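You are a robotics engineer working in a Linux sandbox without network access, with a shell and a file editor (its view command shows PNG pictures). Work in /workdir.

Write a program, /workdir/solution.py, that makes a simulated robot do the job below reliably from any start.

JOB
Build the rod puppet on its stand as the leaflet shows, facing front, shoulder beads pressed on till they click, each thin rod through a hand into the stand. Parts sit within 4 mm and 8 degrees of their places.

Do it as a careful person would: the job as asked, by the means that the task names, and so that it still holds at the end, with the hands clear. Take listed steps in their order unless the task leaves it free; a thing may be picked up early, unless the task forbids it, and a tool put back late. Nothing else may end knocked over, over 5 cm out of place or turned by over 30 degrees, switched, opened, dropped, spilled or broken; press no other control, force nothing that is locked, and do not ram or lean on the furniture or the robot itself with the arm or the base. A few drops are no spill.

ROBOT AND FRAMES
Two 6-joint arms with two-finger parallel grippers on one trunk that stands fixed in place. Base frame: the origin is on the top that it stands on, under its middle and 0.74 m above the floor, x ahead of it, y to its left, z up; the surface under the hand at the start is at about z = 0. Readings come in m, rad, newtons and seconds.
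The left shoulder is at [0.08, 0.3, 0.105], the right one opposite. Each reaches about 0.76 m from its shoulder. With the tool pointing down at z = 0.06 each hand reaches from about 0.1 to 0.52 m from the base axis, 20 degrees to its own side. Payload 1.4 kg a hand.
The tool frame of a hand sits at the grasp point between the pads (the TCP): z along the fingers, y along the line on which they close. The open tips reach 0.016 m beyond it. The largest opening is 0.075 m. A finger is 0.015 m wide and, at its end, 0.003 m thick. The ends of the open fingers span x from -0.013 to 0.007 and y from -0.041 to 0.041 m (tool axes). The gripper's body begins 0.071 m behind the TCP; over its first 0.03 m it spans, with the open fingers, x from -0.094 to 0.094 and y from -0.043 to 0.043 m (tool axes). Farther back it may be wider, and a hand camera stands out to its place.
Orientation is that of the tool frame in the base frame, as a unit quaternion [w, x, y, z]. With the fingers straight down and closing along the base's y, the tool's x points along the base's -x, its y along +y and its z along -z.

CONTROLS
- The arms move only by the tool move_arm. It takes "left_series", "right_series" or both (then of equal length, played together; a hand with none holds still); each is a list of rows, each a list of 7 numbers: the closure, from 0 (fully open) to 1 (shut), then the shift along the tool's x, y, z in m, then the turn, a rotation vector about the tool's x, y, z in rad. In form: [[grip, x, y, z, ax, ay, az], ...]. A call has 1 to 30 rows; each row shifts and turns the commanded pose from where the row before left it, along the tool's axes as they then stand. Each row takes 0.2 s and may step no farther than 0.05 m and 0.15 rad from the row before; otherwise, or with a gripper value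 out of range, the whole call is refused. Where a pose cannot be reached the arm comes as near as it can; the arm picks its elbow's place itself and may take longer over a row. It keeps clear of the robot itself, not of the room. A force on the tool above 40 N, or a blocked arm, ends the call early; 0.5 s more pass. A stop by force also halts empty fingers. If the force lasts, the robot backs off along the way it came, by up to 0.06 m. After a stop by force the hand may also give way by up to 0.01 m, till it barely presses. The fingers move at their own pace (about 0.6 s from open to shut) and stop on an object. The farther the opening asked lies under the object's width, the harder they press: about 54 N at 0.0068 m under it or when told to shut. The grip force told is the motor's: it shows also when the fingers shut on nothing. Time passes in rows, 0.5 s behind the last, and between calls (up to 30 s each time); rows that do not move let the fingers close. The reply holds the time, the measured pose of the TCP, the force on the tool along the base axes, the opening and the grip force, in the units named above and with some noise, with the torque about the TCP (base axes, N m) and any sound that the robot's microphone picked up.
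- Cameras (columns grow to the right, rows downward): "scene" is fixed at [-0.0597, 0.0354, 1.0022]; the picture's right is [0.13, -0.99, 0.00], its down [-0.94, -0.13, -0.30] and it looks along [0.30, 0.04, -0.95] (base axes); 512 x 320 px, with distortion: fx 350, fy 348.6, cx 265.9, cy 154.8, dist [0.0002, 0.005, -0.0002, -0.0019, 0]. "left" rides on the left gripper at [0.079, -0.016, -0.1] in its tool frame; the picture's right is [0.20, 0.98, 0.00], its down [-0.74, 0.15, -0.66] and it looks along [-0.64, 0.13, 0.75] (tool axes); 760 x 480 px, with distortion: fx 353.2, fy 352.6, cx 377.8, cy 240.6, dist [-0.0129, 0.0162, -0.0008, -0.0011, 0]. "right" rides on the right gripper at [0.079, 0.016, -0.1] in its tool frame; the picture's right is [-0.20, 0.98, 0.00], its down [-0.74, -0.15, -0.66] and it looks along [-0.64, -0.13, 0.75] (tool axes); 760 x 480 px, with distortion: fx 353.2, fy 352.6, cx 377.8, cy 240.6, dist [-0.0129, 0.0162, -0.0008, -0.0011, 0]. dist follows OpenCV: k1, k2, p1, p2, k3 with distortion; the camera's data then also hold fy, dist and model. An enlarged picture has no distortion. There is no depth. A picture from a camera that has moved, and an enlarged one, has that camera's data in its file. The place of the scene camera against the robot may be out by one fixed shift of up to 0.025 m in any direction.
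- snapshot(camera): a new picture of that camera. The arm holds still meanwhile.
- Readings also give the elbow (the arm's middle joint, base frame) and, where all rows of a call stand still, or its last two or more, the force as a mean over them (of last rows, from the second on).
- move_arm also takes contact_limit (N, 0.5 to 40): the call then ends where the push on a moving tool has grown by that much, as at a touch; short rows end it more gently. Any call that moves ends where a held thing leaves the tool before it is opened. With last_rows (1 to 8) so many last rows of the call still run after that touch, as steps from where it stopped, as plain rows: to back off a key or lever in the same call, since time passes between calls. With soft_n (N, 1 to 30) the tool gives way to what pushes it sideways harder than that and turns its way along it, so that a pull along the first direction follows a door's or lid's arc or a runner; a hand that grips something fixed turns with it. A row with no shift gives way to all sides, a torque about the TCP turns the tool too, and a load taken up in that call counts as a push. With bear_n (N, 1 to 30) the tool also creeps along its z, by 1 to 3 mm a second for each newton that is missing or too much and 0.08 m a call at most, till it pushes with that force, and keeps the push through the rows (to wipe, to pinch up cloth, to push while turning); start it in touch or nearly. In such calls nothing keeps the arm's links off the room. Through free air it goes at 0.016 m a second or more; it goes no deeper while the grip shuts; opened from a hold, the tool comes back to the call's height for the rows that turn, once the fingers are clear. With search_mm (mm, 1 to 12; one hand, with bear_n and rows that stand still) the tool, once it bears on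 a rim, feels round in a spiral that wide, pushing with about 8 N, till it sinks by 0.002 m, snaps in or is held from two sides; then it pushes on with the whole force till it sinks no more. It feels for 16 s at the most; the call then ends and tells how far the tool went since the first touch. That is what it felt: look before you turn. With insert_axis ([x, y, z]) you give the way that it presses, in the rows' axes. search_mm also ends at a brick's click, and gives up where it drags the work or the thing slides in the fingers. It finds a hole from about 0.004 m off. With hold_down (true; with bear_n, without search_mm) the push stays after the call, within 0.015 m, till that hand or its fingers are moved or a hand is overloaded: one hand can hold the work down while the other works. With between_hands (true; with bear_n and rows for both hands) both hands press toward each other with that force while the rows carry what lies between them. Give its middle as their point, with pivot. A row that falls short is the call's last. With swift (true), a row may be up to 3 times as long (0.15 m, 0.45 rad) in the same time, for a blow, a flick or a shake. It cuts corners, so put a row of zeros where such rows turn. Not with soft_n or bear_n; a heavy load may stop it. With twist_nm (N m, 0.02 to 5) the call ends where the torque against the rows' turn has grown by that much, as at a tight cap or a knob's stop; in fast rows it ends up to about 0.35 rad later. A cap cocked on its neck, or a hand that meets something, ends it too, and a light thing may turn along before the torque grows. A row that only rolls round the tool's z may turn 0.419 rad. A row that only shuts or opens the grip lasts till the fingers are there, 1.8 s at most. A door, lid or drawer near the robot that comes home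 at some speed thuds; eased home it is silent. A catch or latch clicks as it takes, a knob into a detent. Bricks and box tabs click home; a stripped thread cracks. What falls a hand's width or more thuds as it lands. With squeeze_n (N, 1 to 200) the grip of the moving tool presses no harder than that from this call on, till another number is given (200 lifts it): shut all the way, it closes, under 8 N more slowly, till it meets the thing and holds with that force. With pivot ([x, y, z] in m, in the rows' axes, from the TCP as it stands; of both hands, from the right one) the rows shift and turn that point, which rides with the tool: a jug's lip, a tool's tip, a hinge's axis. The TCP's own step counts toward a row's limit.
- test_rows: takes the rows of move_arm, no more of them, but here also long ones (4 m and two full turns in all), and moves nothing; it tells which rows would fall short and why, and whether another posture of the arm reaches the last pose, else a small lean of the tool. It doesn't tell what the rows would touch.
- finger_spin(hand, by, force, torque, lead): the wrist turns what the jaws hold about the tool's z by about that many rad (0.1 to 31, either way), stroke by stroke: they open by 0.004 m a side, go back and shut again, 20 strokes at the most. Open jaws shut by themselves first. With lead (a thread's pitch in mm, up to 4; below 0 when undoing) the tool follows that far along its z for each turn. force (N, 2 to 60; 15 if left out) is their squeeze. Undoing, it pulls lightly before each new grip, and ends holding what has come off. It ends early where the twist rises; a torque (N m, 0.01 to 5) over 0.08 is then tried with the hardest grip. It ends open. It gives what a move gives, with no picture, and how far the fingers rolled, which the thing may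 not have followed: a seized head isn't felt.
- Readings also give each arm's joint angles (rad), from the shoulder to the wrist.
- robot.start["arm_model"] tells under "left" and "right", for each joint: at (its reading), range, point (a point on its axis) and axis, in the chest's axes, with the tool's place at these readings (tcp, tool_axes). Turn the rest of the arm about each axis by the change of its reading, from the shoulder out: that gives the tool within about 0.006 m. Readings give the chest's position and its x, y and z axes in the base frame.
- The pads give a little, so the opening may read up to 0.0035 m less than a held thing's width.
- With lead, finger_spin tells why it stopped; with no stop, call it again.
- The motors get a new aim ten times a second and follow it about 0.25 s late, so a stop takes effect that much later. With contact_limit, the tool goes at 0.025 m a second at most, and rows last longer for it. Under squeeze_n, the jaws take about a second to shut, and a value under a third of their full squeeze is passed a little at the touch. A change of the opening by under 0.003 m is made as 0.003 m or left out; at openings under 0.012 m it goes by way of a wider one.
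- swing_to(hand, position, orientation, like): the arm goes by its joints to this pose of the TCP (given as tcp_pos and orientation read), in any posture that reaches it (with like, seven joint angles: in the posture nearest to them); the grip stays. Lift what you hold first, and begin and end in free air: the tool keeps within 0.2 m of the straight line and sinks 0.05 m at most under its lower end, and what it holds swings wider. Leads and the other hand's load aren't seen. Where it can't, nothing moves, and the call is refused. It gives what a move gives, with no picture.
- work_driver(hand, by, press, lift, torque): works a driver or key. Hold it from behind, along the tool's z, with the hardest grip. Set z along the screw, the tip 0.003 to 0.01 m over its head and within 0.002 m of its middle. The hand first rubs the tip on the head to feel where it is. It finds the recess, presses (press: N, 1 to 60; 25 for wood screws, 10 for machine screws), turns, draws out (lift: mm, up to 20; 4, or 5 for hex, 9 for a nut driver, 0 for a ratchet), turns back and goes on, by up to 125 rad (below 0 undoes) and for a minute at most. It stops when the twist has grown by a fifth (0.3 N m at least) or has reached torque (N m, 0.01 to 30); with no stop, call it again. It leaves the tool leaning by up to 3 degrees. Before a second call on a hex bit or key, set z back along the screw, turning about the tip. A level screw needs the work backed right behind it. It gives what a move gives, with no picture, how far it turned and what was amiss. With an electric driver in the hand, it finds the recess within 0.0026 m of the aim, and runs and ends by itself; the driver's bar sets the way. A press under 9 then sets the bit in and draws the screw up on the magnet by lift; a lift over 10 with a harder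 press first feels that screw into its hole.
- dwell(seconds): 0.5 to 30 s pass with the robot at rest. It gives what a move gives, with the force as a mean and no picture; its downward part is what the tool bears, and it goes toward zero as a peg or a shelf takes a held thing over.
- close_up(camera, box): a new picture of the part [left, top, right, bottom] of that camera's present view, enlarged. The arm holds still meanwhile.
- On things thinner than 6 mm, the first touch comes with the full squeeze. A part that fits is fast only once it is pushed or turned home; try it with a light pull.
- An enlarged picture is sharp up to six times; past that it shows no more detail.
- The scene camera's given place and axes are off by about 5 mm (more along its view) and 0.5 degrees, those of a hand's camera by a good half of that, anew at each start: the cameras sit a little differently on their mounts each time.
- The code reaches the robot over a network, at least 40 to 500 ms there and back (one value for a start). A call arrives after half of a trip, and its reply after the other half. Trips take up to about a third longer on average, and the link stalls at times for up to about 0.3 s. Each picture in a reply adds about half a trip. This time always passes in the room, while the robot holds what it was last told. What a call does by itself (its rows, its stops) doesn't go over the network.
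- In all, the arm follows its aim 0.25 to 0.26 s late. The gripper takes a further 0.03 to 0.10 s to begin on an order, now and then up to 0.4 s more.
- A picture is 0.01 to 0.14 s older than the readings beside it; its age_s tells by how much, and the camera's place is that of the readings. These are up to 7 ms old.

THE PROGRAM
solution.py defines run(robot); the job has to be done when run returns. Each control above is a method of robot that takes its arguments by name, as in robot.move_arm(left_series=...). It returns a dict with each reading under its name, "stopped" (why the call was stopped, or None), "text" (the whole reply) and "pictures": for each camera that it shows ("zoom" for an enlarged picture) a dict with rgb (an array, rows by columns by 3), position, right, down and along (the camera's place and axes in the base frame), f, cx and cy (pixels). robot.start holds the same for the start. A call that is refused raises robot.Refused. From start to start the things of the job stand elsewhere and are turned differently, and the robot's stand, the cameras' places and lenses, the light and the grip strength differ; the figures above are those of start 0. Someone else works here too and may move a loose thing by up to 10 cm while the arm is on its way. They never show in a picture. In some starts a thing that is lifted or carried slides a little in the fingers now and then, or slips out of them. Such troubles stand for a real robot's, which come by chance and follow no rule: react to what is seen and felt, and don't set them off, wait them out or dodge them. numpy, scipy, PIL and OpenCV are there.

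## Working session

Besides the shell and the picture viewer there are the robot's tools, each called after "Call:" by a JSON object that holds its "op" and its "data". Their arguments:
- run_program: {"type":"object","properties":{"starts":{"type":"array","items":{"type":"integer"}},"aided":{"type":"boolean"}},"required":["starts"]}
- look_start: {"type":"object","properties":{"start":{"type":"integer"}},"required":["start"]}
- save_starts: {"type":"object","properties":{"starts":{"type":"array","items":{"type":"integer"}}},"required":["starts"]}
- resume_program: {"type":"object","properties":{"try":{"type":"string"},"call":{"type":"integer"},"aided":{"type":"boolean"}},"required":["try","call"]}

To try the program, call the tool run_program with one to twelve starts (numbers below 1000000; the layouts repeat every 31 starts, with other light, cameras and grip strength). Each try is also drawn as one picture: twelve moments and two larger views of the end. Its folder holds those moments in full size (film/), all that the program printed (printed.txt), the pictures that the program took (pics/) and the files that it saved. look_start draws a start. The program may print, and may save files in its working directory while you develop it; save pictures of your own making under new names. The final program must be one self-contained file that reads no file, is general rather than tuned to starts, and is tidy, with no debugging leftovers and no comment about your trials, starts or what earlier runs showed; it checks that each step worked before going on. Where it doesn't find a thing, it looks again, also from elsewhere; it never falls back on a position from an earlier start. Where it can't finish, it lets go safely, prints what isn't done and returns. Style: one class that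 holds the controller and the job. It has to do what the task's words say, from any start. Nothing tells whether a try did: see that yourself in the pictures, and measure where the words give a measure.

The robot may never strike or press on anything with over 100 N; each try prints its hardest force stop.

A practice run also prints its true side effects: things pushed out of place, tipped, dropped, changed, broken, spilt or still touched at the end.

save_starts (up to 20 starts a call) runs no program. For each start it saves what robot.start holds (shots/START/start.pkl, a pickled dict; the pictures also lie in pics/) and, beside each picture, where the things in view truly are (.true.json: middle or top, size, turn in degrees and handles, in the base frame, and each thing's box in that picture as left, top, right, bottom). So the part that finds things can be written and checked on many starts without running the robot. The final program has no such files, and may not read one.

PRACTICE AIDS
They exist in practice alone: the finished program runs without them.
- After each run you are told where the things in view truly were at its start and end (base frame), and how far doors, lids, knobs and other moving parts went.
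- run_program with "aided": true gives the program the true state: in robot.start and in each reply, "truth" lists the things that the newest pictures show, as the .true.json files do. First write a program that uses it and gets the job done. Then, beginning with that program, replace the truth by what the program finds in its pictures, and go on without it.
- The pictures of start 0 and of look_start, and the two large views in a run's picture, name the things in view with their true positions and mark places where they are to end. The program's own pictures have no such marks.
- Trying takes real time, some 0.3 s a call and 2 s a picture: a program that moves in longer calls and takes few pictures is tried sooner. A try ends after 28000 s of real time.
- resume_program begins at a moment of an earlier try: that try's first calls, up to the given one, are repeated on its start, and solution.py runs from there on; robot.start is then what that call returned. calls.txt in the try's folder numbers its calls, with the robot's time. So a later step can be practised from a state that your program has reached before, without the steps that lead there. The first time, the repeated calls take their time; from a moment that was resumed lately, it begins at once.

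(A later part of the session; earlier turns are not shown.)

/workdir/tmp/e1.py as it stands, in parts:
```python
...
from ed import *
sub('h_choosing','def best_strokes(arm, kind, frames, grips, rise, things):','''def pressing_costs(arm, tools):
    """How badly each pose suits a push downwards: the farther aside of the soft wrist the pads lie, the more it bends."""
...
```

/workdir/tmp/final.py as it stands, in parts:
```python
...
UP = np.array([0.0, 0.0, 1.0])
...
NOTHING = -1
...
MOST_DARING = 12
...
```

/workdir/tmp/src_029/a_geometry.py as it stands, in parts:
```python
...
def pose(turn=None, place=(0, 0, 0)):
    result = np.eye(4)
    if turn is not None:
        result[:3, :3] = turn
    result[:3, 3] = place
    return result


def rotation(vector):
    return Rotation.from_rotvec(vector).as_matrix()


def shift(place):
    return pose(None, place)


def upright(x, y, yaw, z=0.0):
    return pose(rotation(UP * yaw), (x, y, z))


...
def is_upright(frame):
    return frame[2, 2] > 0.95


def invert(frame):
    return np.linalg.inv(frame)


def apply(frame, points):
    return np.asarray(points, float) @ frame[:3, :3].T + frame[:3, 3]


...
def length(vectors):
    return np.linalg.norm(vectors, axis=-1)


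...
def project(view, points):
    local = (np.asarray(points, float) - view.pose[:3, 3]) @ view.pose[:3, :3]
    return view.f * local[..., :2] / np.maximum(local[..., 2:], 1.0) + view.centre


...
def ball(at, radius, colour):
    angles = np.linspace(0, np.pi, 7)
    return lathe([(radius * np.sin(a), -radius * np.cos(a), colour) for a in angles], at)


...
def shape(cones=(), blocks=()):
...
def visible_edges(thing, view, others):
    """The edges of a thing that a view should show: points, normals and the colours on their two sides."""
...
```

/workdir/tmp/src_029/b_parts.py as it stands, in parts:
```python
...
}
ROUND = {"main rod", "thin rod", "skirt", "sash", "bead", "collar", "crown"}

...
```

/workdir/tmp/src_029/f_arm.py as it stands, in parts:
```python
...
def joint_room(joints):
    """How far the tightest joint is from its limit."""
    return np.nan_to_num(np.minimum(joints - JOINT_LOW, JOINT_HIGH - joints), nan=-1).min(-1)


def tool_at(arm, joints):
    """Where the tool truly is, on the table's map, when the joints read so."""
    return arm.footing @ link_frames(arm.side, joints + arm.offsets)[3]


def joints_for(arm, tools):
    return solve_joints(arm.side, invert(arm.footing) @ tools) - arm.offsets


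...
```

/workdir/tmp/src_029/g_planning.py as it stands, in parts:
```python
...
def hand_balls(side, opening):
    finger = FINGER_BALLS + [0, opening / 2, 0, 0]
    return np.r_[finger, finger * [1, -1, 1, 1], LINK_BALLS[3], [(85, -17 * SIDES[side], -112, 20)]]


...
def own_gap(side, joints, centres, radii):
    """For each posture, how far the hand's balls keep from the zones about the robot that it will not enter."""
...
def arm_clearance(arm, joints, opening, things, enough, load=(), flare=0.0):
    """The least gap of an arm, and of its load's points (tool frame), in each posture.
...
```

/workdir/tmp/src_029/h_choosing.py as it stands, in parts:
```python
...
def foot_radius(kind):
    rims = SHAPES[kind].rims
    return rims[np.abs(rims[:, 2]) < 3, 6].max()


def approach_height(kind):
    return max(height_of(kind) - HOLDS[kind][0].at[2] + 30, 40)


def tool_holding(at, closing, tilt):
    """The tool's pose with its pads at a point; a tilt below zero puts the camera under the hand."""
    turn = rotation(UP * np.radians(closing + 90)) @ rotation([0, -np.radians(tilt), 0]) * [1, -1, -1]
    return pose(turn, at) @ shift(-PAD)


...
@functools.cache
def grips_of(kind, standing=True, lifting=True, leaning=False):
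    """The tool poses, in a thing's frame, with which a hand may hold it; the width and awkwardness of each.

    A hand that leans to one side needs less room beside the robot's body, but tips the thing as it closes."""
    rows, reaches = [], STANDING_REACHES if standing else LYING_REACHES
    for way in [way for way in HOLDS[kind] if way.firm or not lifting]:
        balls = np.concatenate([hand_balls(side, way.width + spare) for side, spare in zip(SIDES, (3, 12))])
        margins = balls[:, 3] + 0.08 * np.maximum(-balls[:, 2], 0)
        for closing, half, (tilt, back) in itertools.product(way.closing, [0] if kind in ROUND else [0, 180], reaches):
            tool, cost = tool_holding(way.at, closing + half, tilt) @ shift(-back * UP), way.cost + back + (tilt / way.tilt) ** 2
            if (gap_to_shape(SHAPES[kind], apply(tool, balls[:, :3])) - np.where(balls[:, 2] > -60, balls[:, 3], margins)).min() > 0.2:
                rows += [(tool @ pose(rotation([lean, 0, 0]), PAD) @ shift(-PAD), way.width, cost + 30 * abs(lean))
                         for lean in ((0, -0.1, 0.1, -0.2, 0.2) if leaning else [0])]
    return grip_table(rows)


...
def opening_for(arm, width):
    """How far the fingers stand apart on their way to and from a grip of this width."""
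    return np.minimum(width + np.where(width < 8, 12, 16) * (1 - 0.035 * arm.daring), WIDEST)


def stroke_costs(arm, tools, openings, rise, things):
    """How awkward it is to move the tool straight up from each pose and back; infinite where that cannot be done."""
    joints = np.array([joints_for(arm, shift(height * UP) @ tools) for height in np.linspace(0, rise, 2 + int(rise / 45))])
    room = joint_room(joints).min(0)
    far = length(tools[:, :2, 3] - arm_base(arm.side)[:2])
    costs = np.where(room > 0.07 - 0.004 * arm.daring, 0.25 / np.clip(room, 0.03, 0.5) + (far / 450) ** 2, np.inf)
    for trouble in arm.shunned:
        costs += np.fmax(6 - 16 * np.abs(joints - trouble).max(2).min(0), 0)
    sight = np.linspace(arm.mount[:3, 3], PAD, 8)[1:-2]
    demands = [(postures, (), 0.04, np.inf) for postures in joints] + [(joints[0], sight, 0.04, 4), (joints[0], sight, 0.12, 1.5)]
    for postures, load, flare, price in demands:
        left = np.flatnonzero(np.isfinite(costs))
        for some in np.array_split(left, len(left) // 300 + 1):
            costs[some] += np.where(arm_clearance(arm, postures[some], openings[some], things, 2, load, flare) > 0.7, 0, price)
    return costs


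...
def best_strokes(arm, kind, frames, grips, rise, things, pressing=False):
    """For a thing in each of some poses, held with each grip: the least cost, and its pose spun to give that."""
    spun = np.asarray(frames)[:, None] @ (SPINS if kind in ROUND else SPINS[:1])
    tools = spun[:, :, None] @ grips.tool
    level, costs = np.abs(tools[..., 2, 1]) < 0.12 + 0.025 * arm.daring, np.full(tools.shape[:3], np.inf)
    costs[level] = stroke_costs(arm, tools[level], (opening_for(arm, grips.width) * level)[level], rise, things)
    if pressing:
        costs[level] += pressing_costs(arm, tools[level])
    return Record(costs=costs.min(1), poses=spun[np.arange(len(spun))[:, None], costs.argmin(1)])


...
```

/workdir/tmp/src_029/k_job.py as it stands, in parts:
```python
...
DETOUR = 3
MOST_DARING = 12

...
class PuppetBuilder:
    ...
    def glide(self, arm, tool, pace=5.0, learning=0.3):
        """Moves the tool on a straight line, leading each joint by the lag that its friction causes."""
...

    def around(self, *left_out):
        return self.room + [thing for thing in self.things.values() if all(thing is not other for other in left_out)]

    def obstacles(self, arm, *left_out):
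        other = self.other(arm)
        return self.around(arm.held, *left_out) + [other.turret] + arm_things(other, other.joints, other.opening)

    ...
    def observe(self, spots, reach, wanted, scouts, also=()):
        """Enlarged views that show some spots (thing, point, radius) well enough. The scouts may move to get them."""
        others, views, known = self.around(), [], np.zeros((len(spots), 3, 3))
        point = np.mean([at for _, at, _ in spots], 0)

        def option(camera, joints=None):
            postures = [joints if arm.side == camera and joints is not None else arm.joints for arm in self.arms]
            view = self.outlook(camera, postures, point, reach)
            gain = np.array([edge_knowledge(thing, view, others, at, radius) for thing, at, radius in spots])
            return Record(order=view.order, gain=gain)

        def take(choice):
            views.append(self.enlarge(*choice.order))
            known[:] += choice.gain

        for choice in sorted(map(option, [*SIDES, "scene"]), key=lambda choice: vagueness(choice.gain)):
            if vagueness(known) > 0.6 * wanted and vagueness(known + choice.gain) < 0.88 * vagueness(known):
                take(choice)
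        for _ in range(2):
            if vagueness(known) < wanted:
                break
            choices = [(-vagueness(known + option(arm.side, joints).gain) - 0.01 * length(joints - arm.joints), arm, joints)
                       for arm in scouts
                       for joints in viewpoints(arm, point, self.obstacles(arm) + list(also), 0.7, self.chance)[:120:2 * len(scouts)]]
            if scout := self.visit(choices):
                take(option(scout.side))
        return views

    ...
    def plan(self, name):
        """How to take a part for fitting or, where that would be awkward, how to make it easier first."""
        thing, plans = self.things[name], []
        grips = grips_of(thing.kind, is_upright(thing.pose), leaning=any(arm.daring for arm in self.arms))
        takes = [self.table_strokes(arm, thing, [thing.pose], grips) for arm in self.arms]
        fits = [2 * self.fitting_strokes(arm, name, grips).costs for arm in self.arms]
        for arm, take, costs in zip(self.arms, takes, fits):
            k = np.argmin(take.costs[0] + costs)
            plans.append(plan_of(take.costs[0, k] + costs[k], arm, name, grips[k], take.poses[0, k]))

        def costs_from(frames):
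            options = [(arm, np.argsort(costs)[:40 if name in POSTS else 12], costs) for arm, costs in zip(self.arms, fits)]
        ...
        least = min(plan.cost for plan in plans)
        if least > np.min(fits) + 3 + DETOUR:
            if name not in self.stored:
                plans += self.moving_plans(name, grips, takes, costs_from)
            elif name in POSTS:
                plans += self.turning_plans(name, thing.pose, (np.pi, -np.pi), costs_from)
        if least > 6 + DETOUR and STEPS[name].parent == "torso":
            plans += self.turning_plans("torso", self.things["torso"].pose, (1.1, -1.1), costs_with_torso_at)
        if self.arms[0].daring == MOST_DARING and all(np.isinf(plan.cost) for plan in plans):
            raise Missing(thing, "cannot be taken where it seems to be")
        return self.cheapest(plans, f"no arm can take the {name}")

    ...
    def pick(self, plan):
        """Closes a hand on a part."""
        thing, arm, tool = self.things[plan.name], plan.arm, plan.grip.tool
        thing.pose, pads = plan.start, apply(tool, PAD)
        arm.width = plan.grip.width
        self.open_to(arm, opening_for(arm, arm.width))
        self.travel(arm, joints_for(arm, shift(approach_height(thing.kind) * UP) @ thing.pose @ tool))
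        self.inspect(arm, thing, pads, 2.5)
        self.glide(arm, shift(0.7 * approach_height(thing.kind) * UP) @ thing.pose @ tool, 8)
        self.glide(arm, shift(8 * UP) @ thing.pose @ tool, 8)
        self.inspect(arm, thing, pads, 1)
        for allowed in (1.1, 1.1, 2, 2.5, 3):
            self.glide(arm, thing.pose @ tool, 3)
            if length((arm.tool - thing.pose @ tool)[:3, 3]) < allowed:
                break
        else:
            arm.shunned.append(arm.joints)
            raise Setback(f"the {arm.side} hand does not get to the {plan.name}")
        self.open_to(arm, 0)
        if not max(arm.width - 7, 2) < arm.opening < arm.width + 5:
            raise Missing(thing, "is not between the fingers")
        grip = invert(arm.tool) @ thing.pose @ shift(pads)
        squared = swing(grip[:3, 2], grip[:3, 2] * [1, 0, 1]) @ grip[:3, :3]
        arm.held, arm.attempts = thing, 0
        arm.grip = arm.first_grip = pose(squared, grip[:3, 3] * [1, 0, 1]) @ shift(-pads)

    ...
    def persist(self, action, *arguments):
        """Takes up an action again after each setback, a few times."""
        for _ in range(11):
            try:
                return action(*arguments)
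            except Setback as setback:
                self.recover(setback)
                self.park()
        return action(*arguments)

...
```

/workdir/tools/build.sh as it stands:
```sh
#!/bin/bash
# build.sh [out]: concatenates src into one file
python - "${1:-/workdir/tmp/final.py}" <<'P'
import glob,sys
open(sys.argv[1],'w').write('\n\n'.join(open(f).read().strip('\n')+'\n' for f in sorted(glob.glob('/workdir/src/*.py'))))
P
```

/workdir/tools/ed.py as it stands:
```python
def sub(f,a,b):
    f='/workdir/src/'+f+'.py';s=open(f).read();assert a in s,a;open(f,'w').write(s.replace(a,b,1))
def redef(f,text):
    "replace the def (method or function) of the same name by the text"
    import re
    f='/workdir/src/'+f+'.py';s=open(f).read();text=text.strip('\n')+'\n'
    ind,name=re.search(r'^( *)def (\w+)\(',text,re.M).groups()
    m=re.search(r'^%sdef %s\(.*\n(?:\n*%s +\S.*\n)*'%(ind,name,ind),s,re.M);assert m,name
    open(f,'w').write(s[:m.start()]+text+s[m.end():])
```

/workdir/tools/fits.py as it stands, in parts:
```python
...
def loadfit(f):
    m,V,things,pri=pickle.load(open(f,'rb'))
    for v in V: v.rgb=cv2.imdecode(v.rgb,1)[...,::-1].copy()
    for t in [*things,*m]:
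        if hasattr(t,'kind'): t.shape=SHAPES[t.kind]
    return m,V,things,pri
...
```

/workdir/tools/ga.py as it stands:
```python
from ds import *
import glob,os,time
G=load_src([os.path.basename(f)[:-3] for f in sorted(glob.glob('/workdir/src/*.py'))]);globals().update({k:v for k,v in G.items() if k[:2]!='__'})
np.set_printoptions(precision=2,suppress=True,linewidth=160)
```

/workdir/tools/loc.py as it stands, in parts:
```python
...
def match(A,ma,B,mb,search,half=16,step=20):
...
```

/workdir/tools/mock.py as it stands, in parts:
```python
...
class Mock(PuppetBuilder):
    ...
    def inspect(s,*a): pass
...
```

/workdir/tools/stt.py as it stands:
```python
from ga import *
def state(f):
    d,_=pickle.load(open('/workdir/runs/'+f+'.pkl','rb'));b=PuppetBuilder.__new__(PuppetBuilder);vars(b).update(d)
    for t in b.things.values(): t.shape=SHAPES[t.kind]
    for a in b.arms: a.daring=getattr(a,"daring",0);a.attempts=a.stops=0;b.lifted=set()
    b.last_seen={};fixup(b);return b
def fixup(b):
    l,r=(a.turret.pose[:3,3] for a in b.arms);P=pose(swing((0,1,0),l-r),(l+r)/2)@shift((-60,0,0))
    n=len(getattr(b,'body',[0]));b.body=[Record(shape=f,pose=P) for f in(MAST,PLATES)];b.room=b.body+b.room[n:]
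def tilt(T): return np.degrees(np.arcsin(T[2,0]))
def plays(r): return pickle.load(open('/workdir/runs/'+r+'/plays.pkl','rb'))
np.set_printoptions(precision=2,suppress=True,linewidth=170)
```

```bash
cd /workdir; cat src/c_fitting.py; cat > tmp/p177.py <<'E'
import sys;sys.path.insert(0,'/workdir/tools')
from stt import *
b=state('029_start177/state_a_torso');a=b.arms[0];T=b.things['torso'].pose
for p in plays('029_start177'):
    if 224<=p['call']<=236:
        f=lambda q:apply(invert(T)@tool_at(a,q),PAD)
        print(p['call'],p['by'][-3:-1],len(p['P']),f(p['q0']),f(p['P'][-1]),f(p['q']),p['F'],p['q'])
E
OPENBLAS_NUM_THREADS=1 python tmp/p177.py; cat tools/fits.py
```

```text
# ---------------------------------------------------------------- fitting things to pictures

TONE_LOW, TONE_STEP, TONE_COUNT = np.array([-1.6, -1.2, -2.4]), np.array([0.05, 0.04, 0.1]), np.array([60, 60, 40])
TABLE_LEVELS, SHEEN_LEVELS = np.array([128, 65, 88]), np.array([92, 84, 88])


def tones(view, pixels):
    """Redness, blueness and brightness at the pixels, as logarithms relative to the table's colour."""
    levels = np.log(sample(view.rgb, pixels) + np.float32(8)) - view.balance
    levels[..., [0, 2]] -= levels[..., [1]]
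    return levels[..., [0, 2, 1]]


def likeness_table(lights):
    """For every colour, how well each tone suits it, from 0 to 1. The last row, for NOTHING, is all ones.

    Lights: the ways in which the colours may be seen, each as a share of the full light, a sheen and a weight."""
    cells = TONE_LOW + (np.indices(TONE_COUNT).reshape(3, -1).T + 0.5) * TONE_STEP
    table = np.zeros((len(SHADES) + 1, len(cells)), np.float32)
    for (colour, shades), (light, sheen, weight) in itertools.product(SHADES.items(), lights):
        for shade in np.array(shades):
            levels = np.exp(shade[2] + np.array([shade[0], shade[1], 0])) * TABLE_LEVELS
            middle = np.log(((levels - 8) * light + 8 + sheen * SHEEN_LEVELS) / TABLE_LEVELS)
            middle[:2] -= middle[2]
            squares = (((cells - middle) / (shade[3:] + 0.03 * (1 - light))) ** 2).sum(1)
            table[colour] = np.maximum(table[colour], weight * np.exp(-0.25 * np.maximum(squares - 4, 0)))
    table[NOTHING] = 1
    return table


LIKENESS = likeness_table([(1, 0, 1)])
LIKENESS_IN_SHADOW = likeness_table([(1, 0, 1), (0.55, 0, 0.86), (0.3, 0, 0.74), (0.6, 0.2, 0.7), (0.6, 0.6, 0.5)])


def tone_cells(tone):
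    cell = np.clip((tone - TONE_LOW) / TONE_STEP, 0, TONE_COUNT - 1).astype(int)
    return (cell[..., 0] * TONE_COUNT[1] + cell[..., 1]) * TONE_COUNT[2] + cell[..., 2]


def edge_scores(view, edges, pixels, reach):
    """From 0 to 1, how much the picture looks like these edges when they are laid at these pixels."""
    sides = [tones(view, pixels + sign * edges.across * reach) for sign in (-1, 1)]
    cells = [tone_cells(side) for side in sides]
    contrast = (sides[0] - sides[1]) ** 2 @ np.array([2.0, 2.0, 1.0])
    score = contrast / (contrast + 0.012)
    for k in (0, 1):
        known = 0.1 + 0.9 * LIKENESS_IN_SHADOW[edges.colours[k], cells[k]]
        score *= np.where(edges.colours[k] == NOTHING, 1 - 0.5 * LIKENESS[edges.colours[1 - k], cells[k]], known)
    return score


def expected_edges(thing, view, things, most):
    """A thing's visible edges with their pixels and with how these move as the thing moves."""
    edges = visible_edges(thing, view, [t for t in [*things, *view.robot] if t is not thing])
    if len(edges.points) < 6:
        return None
    chosen = np.unique(np.linspace(0, len(edges.points) - 1, most).astype(int))
    points, normals = edges.points[chosen], edges.normals[chosen]
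    axes = thing.pose[:3, :3].T
    moves = np.concatenate([np.broadcast_to(axes[:, None], (3, *points.shape)),
                            np.cross(axes[:, None], points - thing.pose[:3, 3])])
    pixels = project(view, points)
    along = unit(project(view, points + 0.01 * unit(np.cross(normals, points - view.pose[:3, 3]))) - pixels)
    across = along[:, ::-1] * [1, -1]
    scale = ((project(view, points + 0.01 * normals) - pixels) * across).sum(1) / 0.01
    return Record(points=points, normals=normals, colours=edges.colours[:, chosen], pixels=pixels, moves=moves,
                  across=across * np.sign(scale)[:, None], scale=np.abs(scale),
                  flow=(project(view, points + 1e-4 * moves) - pixels) / 1e-4)


def search(thing, views, things, rounds=4, tries=250):
    """Moves a thing, within its doubt, to where its edges suit the views best. Gives the score there."""
    shown = [(view, edges) for view in views if (edges := expected_edges(thing, view, things, 70))]
    if not shown:
        return 0.0
    chance = np.random.default_rng(0)
    root = np.linalg.cholesky(thing.doubt)
    best, spread, score = np.zeros(6), 1.3 * np.eye(6), 0.0
    for _ in range(rounds):
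        guesses = best + chance.normal(size=(tries, 6)) @ spread.T * np.linspace(0, 1.2, tries)[:, None] ** 0.5
        scores = -0.002 * (guesses ** 2).sum(1)
        for view, edges in shown:
            blur = np.sqrt(np.mean(np.tensordot((root @ spread).T, edges.flow, 1) ** 2) * 6)
            reach = np.maximum(np.clip(0.5 * blur, 0.5 * edges.scale, thing.shape.radius / 14 * edges.scale), 1.8)
            pixels = edges.pixels + np.tensordot(guesses @ root.T, edges.flow, 1)
            scores += edge_scores(view, edges, pixels, reach[:, None]).sum(1) / sum(len(e.points) for _, e in shown)
        elite = guesses[np.argsort(-scores)[:tries // 14]]
        best, score = elite[0], scores.max()
        spread = np.linalg.cholesky(0.35 * np.cov(elite.T) + 0.05 * spread @ spread.T)
    thing.pose = thing.pose @ from_step(root @ best)
    return score


def measure_edges(view, edges, reach):
    """How far each edge truly lies from where it is expected (mm), and how clear it is."""
    span = np.maximum(reach * edges.scale, 1.5)
    offsets = np.linspace(-1.3, 1.3, 23)[:, None] * span
    pixels = edges.pixels + offsets[..., None] * edges.across
    stride = np.maximum(0.12 * span, 1)[:, None] * edges.across
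    slope = length(sum(sample(view.rgb, pixels + aside + stride).astype(float) - sample(view.rgb, pixels + aside - stride)
                       for aside in np.multiply.outer([-1.5, 0, 1.5], edges.across[:, ::-1] * [1, -1])))
    before, here, after = slope[:-2], slope[1:-1], slope[2:]
    clear = edge_scores(view, edges, pixels[1:-1], np.maximum(0.6 * edges.scale, 2)[:, None])
    clear *= (here >= before) & (here > after)
    peak = np.argmax(clear * np.sqrt(here) * np.exp(-0.5 * (offsets[1:-1] / span) ** 2), 0), np.arange(len(span))
    between = (after[peak] - before[peak]) / np.maximum(2 * (2 * here[peak] - before[peak] - after[peak]), 1e-6)
    found = offsets[1:-1][peak] + np.clip(between, -0.5, 0.5) * (offsets[1] - offsets[0])
    faint = np.clip(0.14 * length(sample(view.rgb, edges.pixels[None])[0].astype(float)), 9, 20)
    return found / edges.scale, clear[peak] * np.minimum(here[peak] / faint, 1)


def refine(movers, views, things, priors):
    """Fits several things to the edges in several views at once, allowing for a small error of each view.

    Sets each thing's pose, doubt and support (how much of its outline the pictures bear out)."""
    count = 6 * len(movers)
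    size = count + len(views) * (3 + len(movers))
    errors = np.zeros(size - count)
    for reach in (1.8, 1.0, 0.6):
        rows, gaps, weights, noises, tally = [], [], [], [], np.zeros((len(movers), 2))
        for (v, view), (m, thing) in itertools.product(enumerate(views), enumerate(movers)):
            edges = expected_edges(thing, view, things, 260)
            if not edges:
                continue
            row, first = np.zeros((len(edges.points), size)), count + v * (3 + len(movers))
            row[:, 6 * m:6 * m + 6] = (edges.moves * edges.normals).sum(2).T
            row[:, first:first + 3] = edges.normals * view.error
            outward = ((edges.points - edges.points.mean(0)) * edges.normals).sum(1)
            noise = np.hypot(0.15, 0.25 / edges.scale)
            row[:, first + 3 + m] = 0.6 * noise * outward / (np.abs(outward).mean() + 0.1)
            known = row[:, count:] @ errors
            edges.pixels = edges.pixels + (known * edges.scale)[:, None] * edges.across
            gap, clear = measure_edges(view, edges, reach)
            tally[m] += clear.sum(), len(clear)
            rows.append(row), gaps.append(gap + known), noises.append(noise)
            weights.append(clear ** 2 * min(1, 50 / len(clear)) / noise ** 2)
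        for thing, (borne, expected) in zip(movers, tally):
            thing.support, thing.shown = borne / max(expected, 12), int(expected)
        if not rows:
            return
        rows, gaps, weights, noises = map(np.concatenate, (rows, gaps, weights, noises))
        belief, start, step = np.eye(size), np.zeros(size), np.r_[np.zeros(count), errors]
        for m, (thing, (prior, doubt)) in enumerate(zip(movers, priors)):
            belief[6 * m:6 * m + 6, 6 * m:6 * m + 6] = np.linalg.inv(doubt)
            start[6 * m:6 * m + 6] = to_step(invert(thing.pose) @ prior)
        for width in np.geomspace(4 * reach, 1.3, 6):
            weighted = rows.T * weights / (1 + ((gaps - rows @ step) / (width * noises)) ** 2 / 2) ** 2
            doubt = np.linalg.inv(belief + weighted @ rows)
            step = doubt @ (belief @ start + weighted @ gaps)
        errors = step[count:]
        for m, thing in enumerate(movers):
            thing.pose = thing.pose @ from_step(step[6 * m:6 * m + 6])
            thing.doubt = doubt[6 * m:6 * m + 6, 6 * m:6 * m + 6]


def fit(movers, views, things):
    priors = [(thing.pose, thing.doubt) for thing in movers]
    for thing in movers:
        search(thing, views, things, 5, 600)
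    refine(movers, views, things, priors)


def align(view, known, things):
    """Shifts a view sideways until some things of known pose suit it."""
    shown = [edges for thing in known if (edges := expected_edges(thing, view, things, 80))]
    best, count = np.zeros(3), sum(len(edges.points) for edges in shown) + 10
    for stride, steps in ((0.9, 17), (0.25, 6)):
        shifts = best + stride * np.array(list(itertools.product(range(-steps, steps + 1), repeat=2))) @ view.pose[:3, :2].T
        scores = -0.016 * length(shifts)
        for edges in shown:
            reach = np.maximum(0.8 * stride * edges.scale, 1.8)[:, None]
            scores += edge_scores(view, edges, project(view, edges.points + shifts[:, None]), reach).sum(1) / count
        best = shifts[scores.argmax()]
    view.pose = shift(-best) @ view.pose


def surface_tones(thing, view, things):
    """The colours that a view should show at some points of a thing, and the cells of the tones that it has there."""
    points = apply(thing.pose, line_points(thing.shape, np.array([500.0, 0, 0]), 5)[0])
    points = points[::len(points) // 150 + 1]
    points = points + 2 * unit(middle_of(thing) - points)
    pixels, eye = project(view, points), view.pose[:3, 3]
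    _, colours, index = hit_things([thing, *things, *view.robot], eye, unit(points - eye))
    shown = (index == 0) & inside(view, pixels)
    return colours[shown], tone_cells(tones(view, pixels[None]))[0, shown]


def colour_match(thing, views, things):
    """From 0 to 1, how well the views show a thing's colours where it should be."""
    matches = [LIKENESS_IN_SHADOW[surface_tones(thing, view, things)] for view in views]
    return np.concatenate([np.zeros(3), *matches]).mean()


def bare_share(thing, view, things):
    """From 0 to 1, how much bare table a view shows where a thing should be."""
    colours, cells = surface_tones(thing, view, things)
    return np.sum(LIKENESS[TABLE, cells] > LIKENESS_IN_SHADOW[colours, cells] + 0.1) / (len(cells) + 10)


def middle_of(thing):
    return apply(thing.pose, thing.shape.middle)


def doubt_of(shifts, turns, about=np.eye(4)):
    """Covariance of a thing's pose from deviations in mm and degrees along the axes of a frame fixed to it."""
    turn, lever = about[:3, :3], np.cross(np.eye(3), about[:3, 3])
    carry = np.block([[turn, lever @ turn], [np.zeros((3, 3)), turn]])
    return carry @ np.diag(np.r_[np.broadcast_to(shifts, 3), np.radians(np.broadcast_to(turns, 3))] ** 2) @ carry.T
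225 ['pick', 'travel'] 26 [  -5.13 -368.62  239.79] [-1.68  7.08 90.18] [-2.3   0.84 92.31] [-4.9, 4.9, -1.0] [-0.56  0.51  1.41  1.09  0.97 -1.54]
228 ['fetch', 'pick'] 4 [-2.3   0.84 92.31] [ 2.46  0.34 76.38] [ 1.14 -1.94 77.84] [2.2, -0.9, 1.6] [-0.57  0.51  1.47  1.04  0.97 -1.54]
229 ['fetch', 'pick'] 6 [ 1.14 -1.94 77.84] [ 2.63 -1.09 41.82] [ 1.22 -0.72 54.51] [-1.0, -0.6, 2.7] [-0.57  0.52  1.55  0.94  0.97 -1.54]
232 ['fetch', 'pick'] 5 [ 1.22 -0.72 54.51] [ 2.47  3.89 54.21] [ 0.63  1.37 48.47] [5.1, -4.6, 0.7] [-0.57  0.5   1.61  0.84  0.97 -1.47]
233 ['fetch', 'pick'] 3 [ 0.63  1.37 48.47] [ 2.33  6.32 39.  ] [ 0.61  5.99 47.34] [-0.5, 0.4, 1.7] [-0.57  0.51  1.61  0.81  0.97 -1.45]
234 ['fetch', 'pick'] 4 [ 0.61  5.99 47.34] [ 0.6   1.9  49.28] [ 0.63  4.84 48.  ] [2.1, -1.1, 0.4] [-0.57  0.5   1.61  0.82  0.97 -1.46]
235 ['fetch', 'pick'] 3 [ 0.63  4.84 48.  ] [ 0.52 -0.04 39.63] [ 0.78  2.06 46.23] [-2.1, 2.8, 0.8] [-0.57  0.51  1.61  0.83  0.97 -1.46]
236 ['fetch', 'pick'] 3 [ 0.78  2.06 46.23] [ 0.42  3.59 48.99] [ 0.91  1.86 46.85] [0.0, 1.1, 0.1] [-0.57  0.51  1.61  0.84  0.97 -1.47]
from ga import *
def loadfit(f):
    m,V,things,pri=pickle.load(open(f,'rb'))
    for v in V: v.rgb=cv2.imdecode(v.rgb,1)[...,::-1].copy()
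    for t in [*things,*m]:
        if hasattr(t,'kind'): t.shape=SHAPES[t.kind]
    return m,V,things,pri
def draw(things,w,others,size=380):
    E=[visible_edges(t,w,[o for o in others+w.robot if o is not t]) for t in things];P=project(w,E[-1].points)
    if len(P)<3: return np.zeros((size,size,3),np.uint8)
    m=(P.min(0)+P.max(0))/2;k=size/(np.ptp(P,axis=0).max()*1.25+8);A=np.array([[k,0,size/2-k*m[0]],[0,k,size/2-k*m[1]]])
    im=cv2.warpAffine(w.rgb,A,(size,size),flags=cv2.INTER_CUBIC);im=(255*(im/255)**0.75).astype(np.uint8)
    for e in E:
        for p in project(w,e.points)@A[:,:2].T+A[:,2]: cv2.circle(im,(int(p[0]*16),int(p[1]*16)),14,(0,255,255),-1,cv2.LINE_AA,4)
    return im
```

```bash
cd /workdir; cat > tmp/p177.py <<'E'
import sys;sys.path.insert(0,'/workdir/tools')
from stt import *
from fits import *
ims=[]
for c in('0227','0231'):
    m,V,things,pri=loadfit('runs/029_start177/fits/%s_torso.pkl'%c);t=m[0];w=V[0]
    if c=='0231': t.pose=pri[0][0]
    im=(255*(w.rgb/255)**0.55).astype(np.uint8)
    hand=w.robot[5]
    for th,col in((t,(0,255,255)),(hand,(255,0,255))):
        for p in project(w,visible_edges(th,w,[]).points): cv2.circle(im,(int(p[0]*16),int(p[1]*16)),16,col,-1,cv2.LINE_AA,4)
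    ims.append(im);print(invert(t.pose)@hand.pose@shift(PAD))
cv2.imwrite('tmp/m.jpg',np.hstack(ims)[...,::-1])
b=state('029_start177/state_a_torso');a=b.arms[0];T=b.things['torso'].pose
for p in plays('029_start177'):
    if p['call'] in(228,229):
        print(p['c0'],p['q0']);print(p['P']);print(np.array([apply(invert(T)@tool_at(a,q),PAD) for q in p['P']]))
print(a.bias)
E
OPENBLAS_NUM_THREADS=1 python tmp/p177.py
```

```text
[[ 0.59  0.01 -0.81 -3.94]
 [ 0.01 -1.   -0.01  0.55]
 [-0.81  0.   -0.59 91.68]
 [ 0.    0.    0.    1.  ]]
[[ 0.59  0.   -0.81 -0.41]
 [ 0.   -1.   -0.   -0.96]
 [-0.81 -0.   -0.59 53.88]
 [ 0.    0.    0.    1.  ]]
[-0.57  0.53  1.41  1.07  0.99 -1.56] [-0.56  0.51  1.41  1.09  0.97 -1.54]
[[-0.56  0.51  1.42  1.08  0.98 -1.54]
 [-0.57  0.51  1.46  1.04  0.98 -1.54]
 [-0.58  0.51  1.49  1.01  0.98 -1.54]
 [-0.58  0.51  1.49  1.01  0.98 -1.54]]
[[-2.14  1.19 93.33]
 [ 0.49  0.68 83.9 ]
 [ 2.46  0.34 76.38]
 [ 2.46  0.34 76.38]]
[-0.58  0.51  1.49  1.01  0.98 -1.54] [-0.57  0.51  1.47  1.04  0.97 -1.54]
[[-0.57  0.52  1.48  1.03  0.97 -1.54]
 [-0.57  0.53  1.51  1.    0.96 -1.53]
 [-0.57  0.54  1.52  0.97  0.96 -1.53]
 [-0.57  0.54  1.54  0.95  0.96 -1.53]
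 [-0.57  0.55  1.56  0.92  0.96 -1.53]
 [-0.57  0.55  1.56  0.92  0.96 -1.53]]
[[ 1.78 -1.89 70.76]
 [ 2.34 -2.26 59.94]
 [ 2.44 -1.88 53.9 ]
 [ 2.54 -1.49 47.86]
 [ 2.63 -1.09 41.82]
 [ 2.63 -1.09 41.82]]
[0. 0. 0. 0. 0. 0.]
```

View /workdir/tmp/m.jpg

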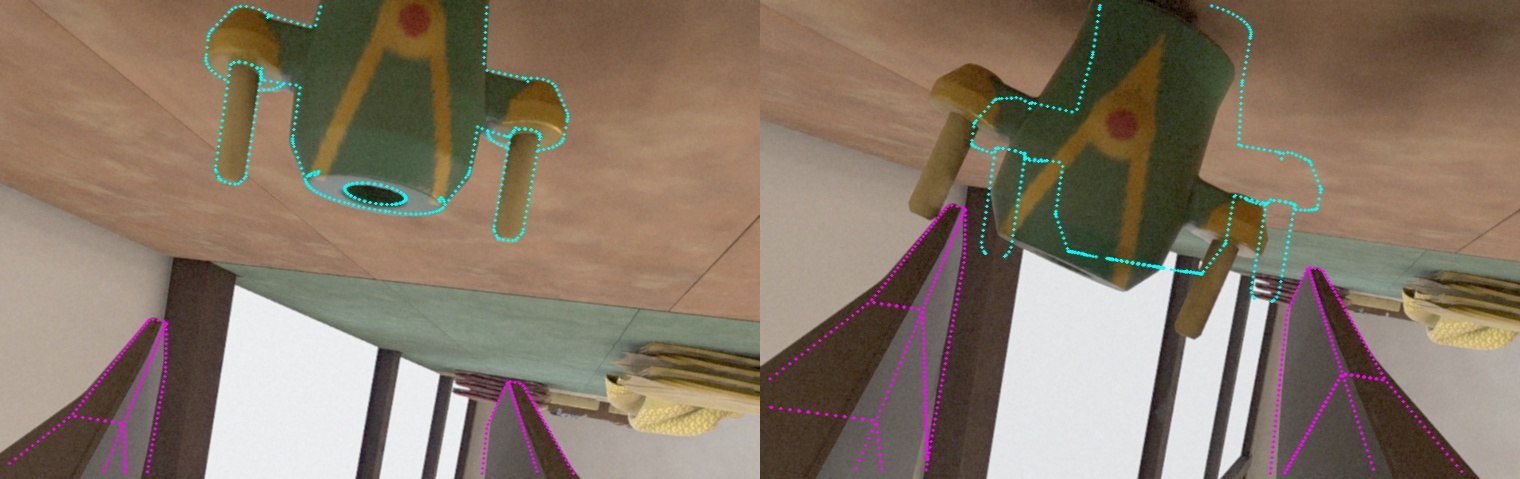

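```bash
cd /workdir; cat > tmp/sh.py <<'E'
import re,glob,collections,numpy as np
D=collections.defaultdict(list)
for f in sorted(glob.glob('/workdir/runs/02[3679]*/log.txt')):
    last=None
    for l in open(f):
        m=re.match(r' *(\d+) +\d+ +fit (\w+) ([a-z ]+) s(\d+)/(\d+) d\(.*?\) r\(.*?\) ([a-z ]+) s(\d+)/(\d+) d\((.*?)\)',l)
        if m and m[1]!=last:
            last=m[1];D[m[3],m[6]].append((int(m[5]),int(m[4]),int(m[7]),m[2],f.split('/')[3][:3]+'_'+f.split('start')[1][:-8],m[1]))
for k,v in D.items():
    v.sort();print(k,len(v),np.percentile([x[0] for x in v],[5,25,50]).round(),'|',*['%d/s%d,%d %s %s:%s'%x for x in v[:6] if x[0]<40],sep='  ')
E
python tmp/sh.py; grep -n "def visible_edges" -A28 src/a_geometry.py;  grep -n "def line_points" -A36 src/a_geometry.py
```

```text
('stand', 'main rod')  103  [316. 405. 477.]  |
('main rod', 'skirt')  112  [32. 80. 92.]  |  0/s0,72 l 026_54:134  0/s0,73 l 026_54:130  0/s0,75 l 026_54:138  0/s0,82 l 023_23:128  0/s0,83 l 023_23:132  0/s0,83 l 023_23:136
('main rod', 'sash')  88  [71. 81. 88.]  |
('main rod', 'torso')  93  [60. 68. 76.]  |  21/s66,71 l 026_54:306
('torso', 'red arm')  104  [368. 441. 472.]  |
('torso', 'blue arm')  105  [392. 424. 467.]  |
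('torso', 'bead')  204  [349. 406. 462.]  |
('main rod', 'collar')  90  [32. 48. 60.]  |  6/s37,37 ls 029_55:552  25/s10,39 ls 029_55:555  30/s84,73 rl 023_18:503  31/s89,53 lr 029_55:563  32/s82,73 lr 029_82:579  33/s77,72 rl 023_19:541
('main rod', 'head')  88  [19. 35. 42.]  |  14/s74,71 rl 027_68:607  15/s61,70 lr 029_99:565  16/s68,58 lr 029_177:656  18/s79,73 lr 029_104:651  18/s92,58 sl 023_25:580  22/s82,70 lr 029_55:641
('head', 'crown')  84  [381. 417. 438.]  |
('red arm', 'thin rod')  121  [251. 365. 470.]  |
('stand', 'thin rod')  96  [185. 292. 390.]  |
('blue arm', 'thin rod')  136  [149. 242. 304.]  |
('arm holder', 'red arm')  2  [435. 436. 437.]  |
('rod holder', 'thin rod')  2  [436. 438. 439.]  |
266:def visible_edges(thing, view, others):
267-    """The edges of a thing that a view should show: points, normals and the colours on their two sides."""
268-    eye = view.pose[:3, 3]
269-    spacing = max(1.2, 2.5 * length(apply(thing.pose, thing.shape.middle) - eye) / view.f)
270-    points, tangents, sharp = line_points(thing.shape, apply(invert(thing.pose), eye), spacing)
271-    points, tangents = apply(thing.pose, points), tangents @ thing.pose[:3, :3].T
272-    shown = inside(view, project(view, points), 4)
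273-    points, tangents, sharp = points[shown], tangents[shown], sharp[shown]
274-    normals = unit(np.cross(points - eye, tangents))
275-    lines = unit(np.r_[points - 0.03 * normals, points + 0.03 * normals] - eye)
276-    depth, colour, index = (a.reshape(2, -1) for a in hit_things([thing, *others], eye, lines))
277-    behind = np.minimum(depth - length(points - eye), 1e3)
278-    own = ((index == 0) & (behind < 3)).any(0)
279-    open_to_view = (behind > np.where(index == 0, -3, -0.3)).all(0)
280-    marked = (colour[0] != colour[1]) | (np.abs(behind[0] - behind[1]) > 6) | (sharp & (np.abs(behind) < 0.3).all(0))
281-    keep = own & open_to_view & marked
282-    return Record(points=points[keep], normals=normals[keep], colours=colour[:, keep])
238:def line_points(form, eye, spacing):
239-    """Points and tangents along the rims, edges and side outlines of a shape, in its own frame."""
240-    points, tangents = [], []
241-    for rim in form.rims:
242-        across = swing(UP, rim[3:6])[:, :2].T
243-        angles = np.linspace(0, 2 * np.pi, int(np.clip(2 * np.pi * rim[6] / spacing, 12, 72)), endpoint=False)
244-        points.append(rim[:3] + rim[6] * np.c_[np.cos(angles), np.sin(angles)] @ across)
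245-        tangents.append(np.c_[-np.sin(angles), np.cos(angles)] @ across)
246-    straight = [edge for solid in form.blocks for edge in solid.edges]
247-    creases = len(straight)
248-    for base, axis, height, r0, slope in zip(form.base, form.axis, form.height, form.r0, form.slope):
249-        level = (eye - base) @ axis
250-        out = eye - base - level * axis
251-        cosine = (r0 + slope * level) / max(length(out), 1e-6)
252-        if abs(cosine) < 1 and height > 0.3 * spacing:
253-            ahead, aside = unit(out), np.cross(axis, unit(out))
254-            for sine in np.sqrt(1 - cosine ** 2) * np.array([-1, 1]):
255-                spoke = cosine * ahead + sine * aside
256-                straight.append((base + r0 * spoke, base + height * axis + (r0 + slope * height) * spoke))
257-    sharp = [np.zeros(len(p), bool) for p in points]
258-    for k, (start, end) in enumerate(straight):
259-        count = int(np.clip(round(length(end - start) / spacing), 1, 40))
260-        points.append(start + np.outer((np.arange(count) + 0.5) / count, end - start))
261-        tangents.append(np.tile(unit(end - start), (count, 1)))
262-        sharp.append(np.full(count, k < creases))
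263-    return np.concatenate(points), np.concatenate(tangents), np.concatenate(sharp)
264-
265-
266-def visible_edges(thing, view, others):
267-    """The edges of a thing that a view should show: points, normals and the colours on their two sides."""
268-    eye = view.pose[:3, 3]
269-    spacing = max(1.2, 2.5 * length(apply(thing.pose, thing.shape.middle) - eye) / view.f)
270-    points, tangents, sharp = line_points(thing.shape, apply(invert(thing.pose), eye), spacing)
271-    points, tangents = apply(thing.pose, points), tangents @ thing.pose[:3, :3].T
272-    shown = inside(view, project(view, points), 4)
273-    points, tangents, sharp = points[shown], tangents[shown], sharp[shown]
274-    normals = unit(np.cross(points - eye, tangents))
```

```bash
cd /workdir; cat > tmp/m22.py <<'E'
import sys;sys.path.insert(0,'/workdir/tools')
from mock import *
b=state('029_start177/state_a_second_bead');t=b.things['second bead'];a=b.arms[1];O=b.obstacles(a,t)
for lean in(0,0.1,0.2,0.3,0.4):
  res=[]
  for tl in range(-72,50,6):
    for sg in(1,-1):
        g=tool_holding(np.array([0,0,13.]),0,tl)@pose(rotation([lean*sg,0,0]),PAD)@shift(-PAD)
        Y=np.arange(0,360,2.5);T=np.array([t.pose@upright(0,0,y) for y in np.radians(Y)])@g
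        J=np.array([joints_for(a,shift(h*UP)@T) for h in(0,40)]);room=joint_room(J).min(0);ok=room>0
        if not ok.any(): continue
        H=hand_balls('right',24)
        own=np.min([own_gap('right',j[ok],H[None,:,:3],H[:,3]) for j in J],0)
        a.daring=100;cl=np.min([arm_clearance(a,j[ok],24,O,20,(),0.04) for j in J],0)
        for y,r,o,c in zip(Y[ok],room[ok],own,cl): res.append((min(o,c,r*100),tl,y,r,o,c))
  res.sort(reverse=True);print(lean);print(np.array(res[:6]))
E
OPENBLAS_NUM_THREADS=1 python tmp/m22.py; sed -n '/ 480  808 plan/,+16p' runs/029_start177/log.txt | cut -c1-150
```

```text
0
[[-7.75 36.   35.    0.16 -7.75 -1.18]
 [-7.75 36.   35.    0.16 -7.75 -1.18]
 [-7.86 36.   32.5   0.16 -7.86 -1.27]
 [-7.86 36.   32.5   0.16 -7.86 -1.27]
 [-7.88 36.   37.5   0.16 -7.88 -1.05]
 [-7.88 36.   37.5   0.16 -7.88 -1.05]]
0.1
[[ -5.69  24.   117.5    0.23  -5.69  -2.59]
 [ -6.19  18.   110.     0.24  -6.19   2.89]
 [ -6.57  24.   115.     0.23  -6.57  -2.83]
 [ -7.35  36.    37.5    0.16  -7.35  -0.88]
 [ -7.35  24.    15.     0.22  -7.35  -1.28]
 [ -7.37  18.   107.5    0.24  -7.37   2.89]]
0.2
[[  0.46  12.   100.     0.23   0.46   2.15]
 [  0.05  18.   105.     0.22   0.05   1.66]
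 [ -0.17  18.   102.5    0.22  -0.17   1.66]
 [ -0.46  18.   107.5    0.22  -0.46   1.66]
 [ -0.79  24.   107.5    0.21  -0.79   1.28]
 [ -0.91  12.   102.5    0.23  -0.91   2.15]]
0.3
[[  1.52   6.    97.5    0.21   1.89   1.52]
 [  1.52   6.    95.     0.21   2.48   1.52]
 [  1.52   6.    92.5    0.22   3.08   1.52]
 [  1.52   6.    90.     0.22   2.66   1.52]
 [  1.52   6.    87.5    0.22   1.63   1.52]
 [  1.16   6.   100.     0.21   1.16   1.52]]
0.4
[[  1.06   0.    97.5    0.18   1.41   1.06]
 [  1.06   0.    95.     0.18   2.     1.06]
 [  1.06   0.    92.5    0.18   2.61   1.06]
 [  1.06   0.    90.     0.19   3.     1.06]
 [  1.06   0.    87.5    0.19   1.95   1.06]
 [  0.83   0.   100.     0.17   0.83   1.06]]
 480  808 plan second bead right tilt 18 w14 cost 17.0 at(118 -387 0) spot(184 -156) 
 485  873   fit r bead s61/84 d(0.2 -0.6 -0.0) r(-0.0 -0.0 -0.0)
 489  877   fit r bead s58/85 d(-0.2 0.0 -0.0) r(0.0 0.0 -0.0)
 491  881 picked op 12.6 off (-0.1 0.0 0.3)
 498  892   fit r bead s67/60 d(-0.1 -0.3 -0.1) r(-0.8 0.7 -0.0)
 498  892   fit r bead s66/60 d(-0.1 -0.3 -0.2) r(-0.7 0.9 -0.0)
 499  895   carry 0.0 (0.9 -0.3 -0.6) F (0 -0 3) op 12.6
 500  897   carry 0.0 (0.2 -0.3 1.8) F (1 -2 4) op 12.6
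 500  897 let go
 505  902   fit r bead s63/84 d(-0.9 -0.4 -0.0) r(-0.0 -0.0 0.0)
 508  909 plan second bead right tilt -24 w14 cost 4.4 at(184 -156 0)  
 513  920   fit r bead s86/94 d(-0.2 -0.1 0.0) r(0.0 0.0 0.0)
 517  924   fit r bead s86/94 d(0.0 0.2 0.1) r(0.0 0.0 -0.0)
 521  930 picked op 12.5 off (-0.4 0.0 -0.3)
 525  935   fit r bead s87/55 d(-0.3 0.3 1.0) r(0.6 0.2 -0.0)
 532  951   fit rsl torso s46/770 d(-0.3 -0.9 0.3) r(-0.4 0.4 -1.2)
 532  951   fit rsl torso s58/580 d(0.0 -0.9 -0.2) r(-0.7 0.3 -0.2) bead s73/117 d(2.7 4.1 0.1) r(0.3 -0.1 0.0)
```

```bash
cd /workdir; cat > tmp/e2.py <<'E'
import sys;sys.path.insert(0,'/workdir/tools')
from ed import *
sub('k_job','MOST_DARING = 12','MOST_DARING = 20')
sub('h_choosing','lifting=True, leaning=False):','lifting=True, leaning=0):')
sub('h_choosing','''    A hand that leans to one side needs less room beside the robot's body, but tips the thing as it closes."""''',
'''    The hand may lean to one side by so many tenths of a radian. It then needs less room beside the robot's body,
    but tips the thing as it closes."""''')
sub('h_choosing','for lean in ((0, -0.1, 0.1, -0.2, 0.2) if leaning else [0])]','for lean in np.arange(-leaning, leaning + 1) / 10]')
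sub('h_choosing','(1 - 0.035 * arm.daring)','max(1 - 0.035 * arm.daring, 0.55)')
sub('h_choosing','room > 0.07 - 0.004 * arm.daring,','room > max(0.07 - 0.004 * arm.daring, 0.015),')
sub('h_choosing','< 0.12 + 0.025 * arm.daring,','< min(0.12 + 0.025 * arm.daring, 0.45),')
sub('k_job','''        thing, plans = self.things[name], []
        grips = grips_of(thing.kind, is_upright(thing.pose), leaning=any(arm.daring for arm in self.arms))''',
'''        thing, daring, plans = self.things[name], self.arms[0].daring, []
        grips = grips_of(thing.kind, is_upright(thing.pose), leaning=2 * (daring > 0) + (daring > 12))''')
sub('k_job','if self.arms[0].daring == MOST_DARING and','if daring == MOST_DARING and')
sub('k_job','for _ in range(11):','for _ in range(14):')
sub('k_job','''    def around(self, *left_out):''','''    def creep(self, arm, tool, allowances):
        """Moves the tool slowly to a pose, once for each allowance, until it is that near. Tells whether it is."""
        for allowed in allowances:
            self.glide(arm, tool, 3)
            if length((arm.tool - tool)[:3, 3]) < allowed:
                return True
        return False

    def around(self, *left_out):''')
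sub('k_job','''        self.glide(arm, shift(0.7 * approach_height(thing.kind) * UP) @ thing.pose @ tool, 8)
        self.glide(arm, shift(8 * UP) @ thing.pose @ tool, 8)
        self.inspect(arm, thing, pads, 1)
        for allowed in (1.1, 1.1, 2, 2.5, 3):
            self.glide(arm, thing.pose @ tool, 3)
            if length((arm.tool - thing.pose @ tool)[:3, 3]) < allowed:
                break
        else:
''','''        self.creep(arm, shift(0.7 * approach_height(thing.kind) * UP) @ thing.pose @ tool, (2, 2.5, 3))
        self.glide(arm, shift(8 * UP) @ thing.pose @ tool, 3)
        self.inspect(arm, thing, pads, 1)
        if not self.creep(arm, thing.pose @ tool, (1.1, 1.1, 2, 2.5, 3)):
''')
sub('k_job','''        """Enlarged views that show some spots (thing, point, radius) well enough. The scouts may move to get them."""
        others, views, known = self.around(), [], np.zeros((len(spots), 3, 3))
''','''        """Enlarged views that show some spots (thing, point, radius) well enough. The scouts may move to get them.

        What shows only through the bore of a held part does not count, as a small shift would hide it."""
        others, views, known = self.around(), [], np.zeros((len(spots), 3, 3))
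        others += [Record(shape=PLUG, pose=arm.held.pose) for arm in self.arms if arm.held and foot_radius(arm.held.kind) > 10]
''')
sub('b_parts','''ROUND = {''','''PLUG = shape(ball((0, 0, 6), 6.2, NOTHING))
ROUND = {''')
E
python tmp/e2.py; cd tools; python undef.py; export OPENBLAS_NUM_THREADS=1; cat > ../tmp/m22.py <<'E'
import sys;sys.path.insert(0,'/workdir/tools')
from mock import *
R=np.random.default_rng(0)
for k in range(6):
    b=state('029_start177/state_a_second_bead');b.__class__=Mock;b.o='';t=b.things['second bead'];t.pose=shift((*R.normal(0,2,2),0))@t.pose@upright(0,0,R.random());t0=time.time()
    try: b.persist(b.add_part,'second bead');b.persist(b.add_part,'collar')
    except BaseException as e: b.o+=repr(e)
    print(b.o.replace('[no arm can take second]','x'),time.time()-t0,flush=True)
E
timeout 550 python ../tmp/m22.py
```

```text
self attrs unknown set() lines 2466 longest 150
 x x x x r12:21M r-24:4 lev0.0 r-36:4 74.34770345687866
 x x x r18:21M r-24:4 lev0.0 r-36:4 46.55616736412048
 x x x r18:17M r-24:4 lev0.0 r-36:4 44.71000957489014
 x x x x r6:24M r-24:4 lev0.0 r-36:4 64.63574743270874
 x x x x x r6:24M r-24:4 lev0.0 r-36:4 84.55360960960388
 x x x x r18:21M r-24:4 lev0.0 r-36:4 72.22046852111816
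```

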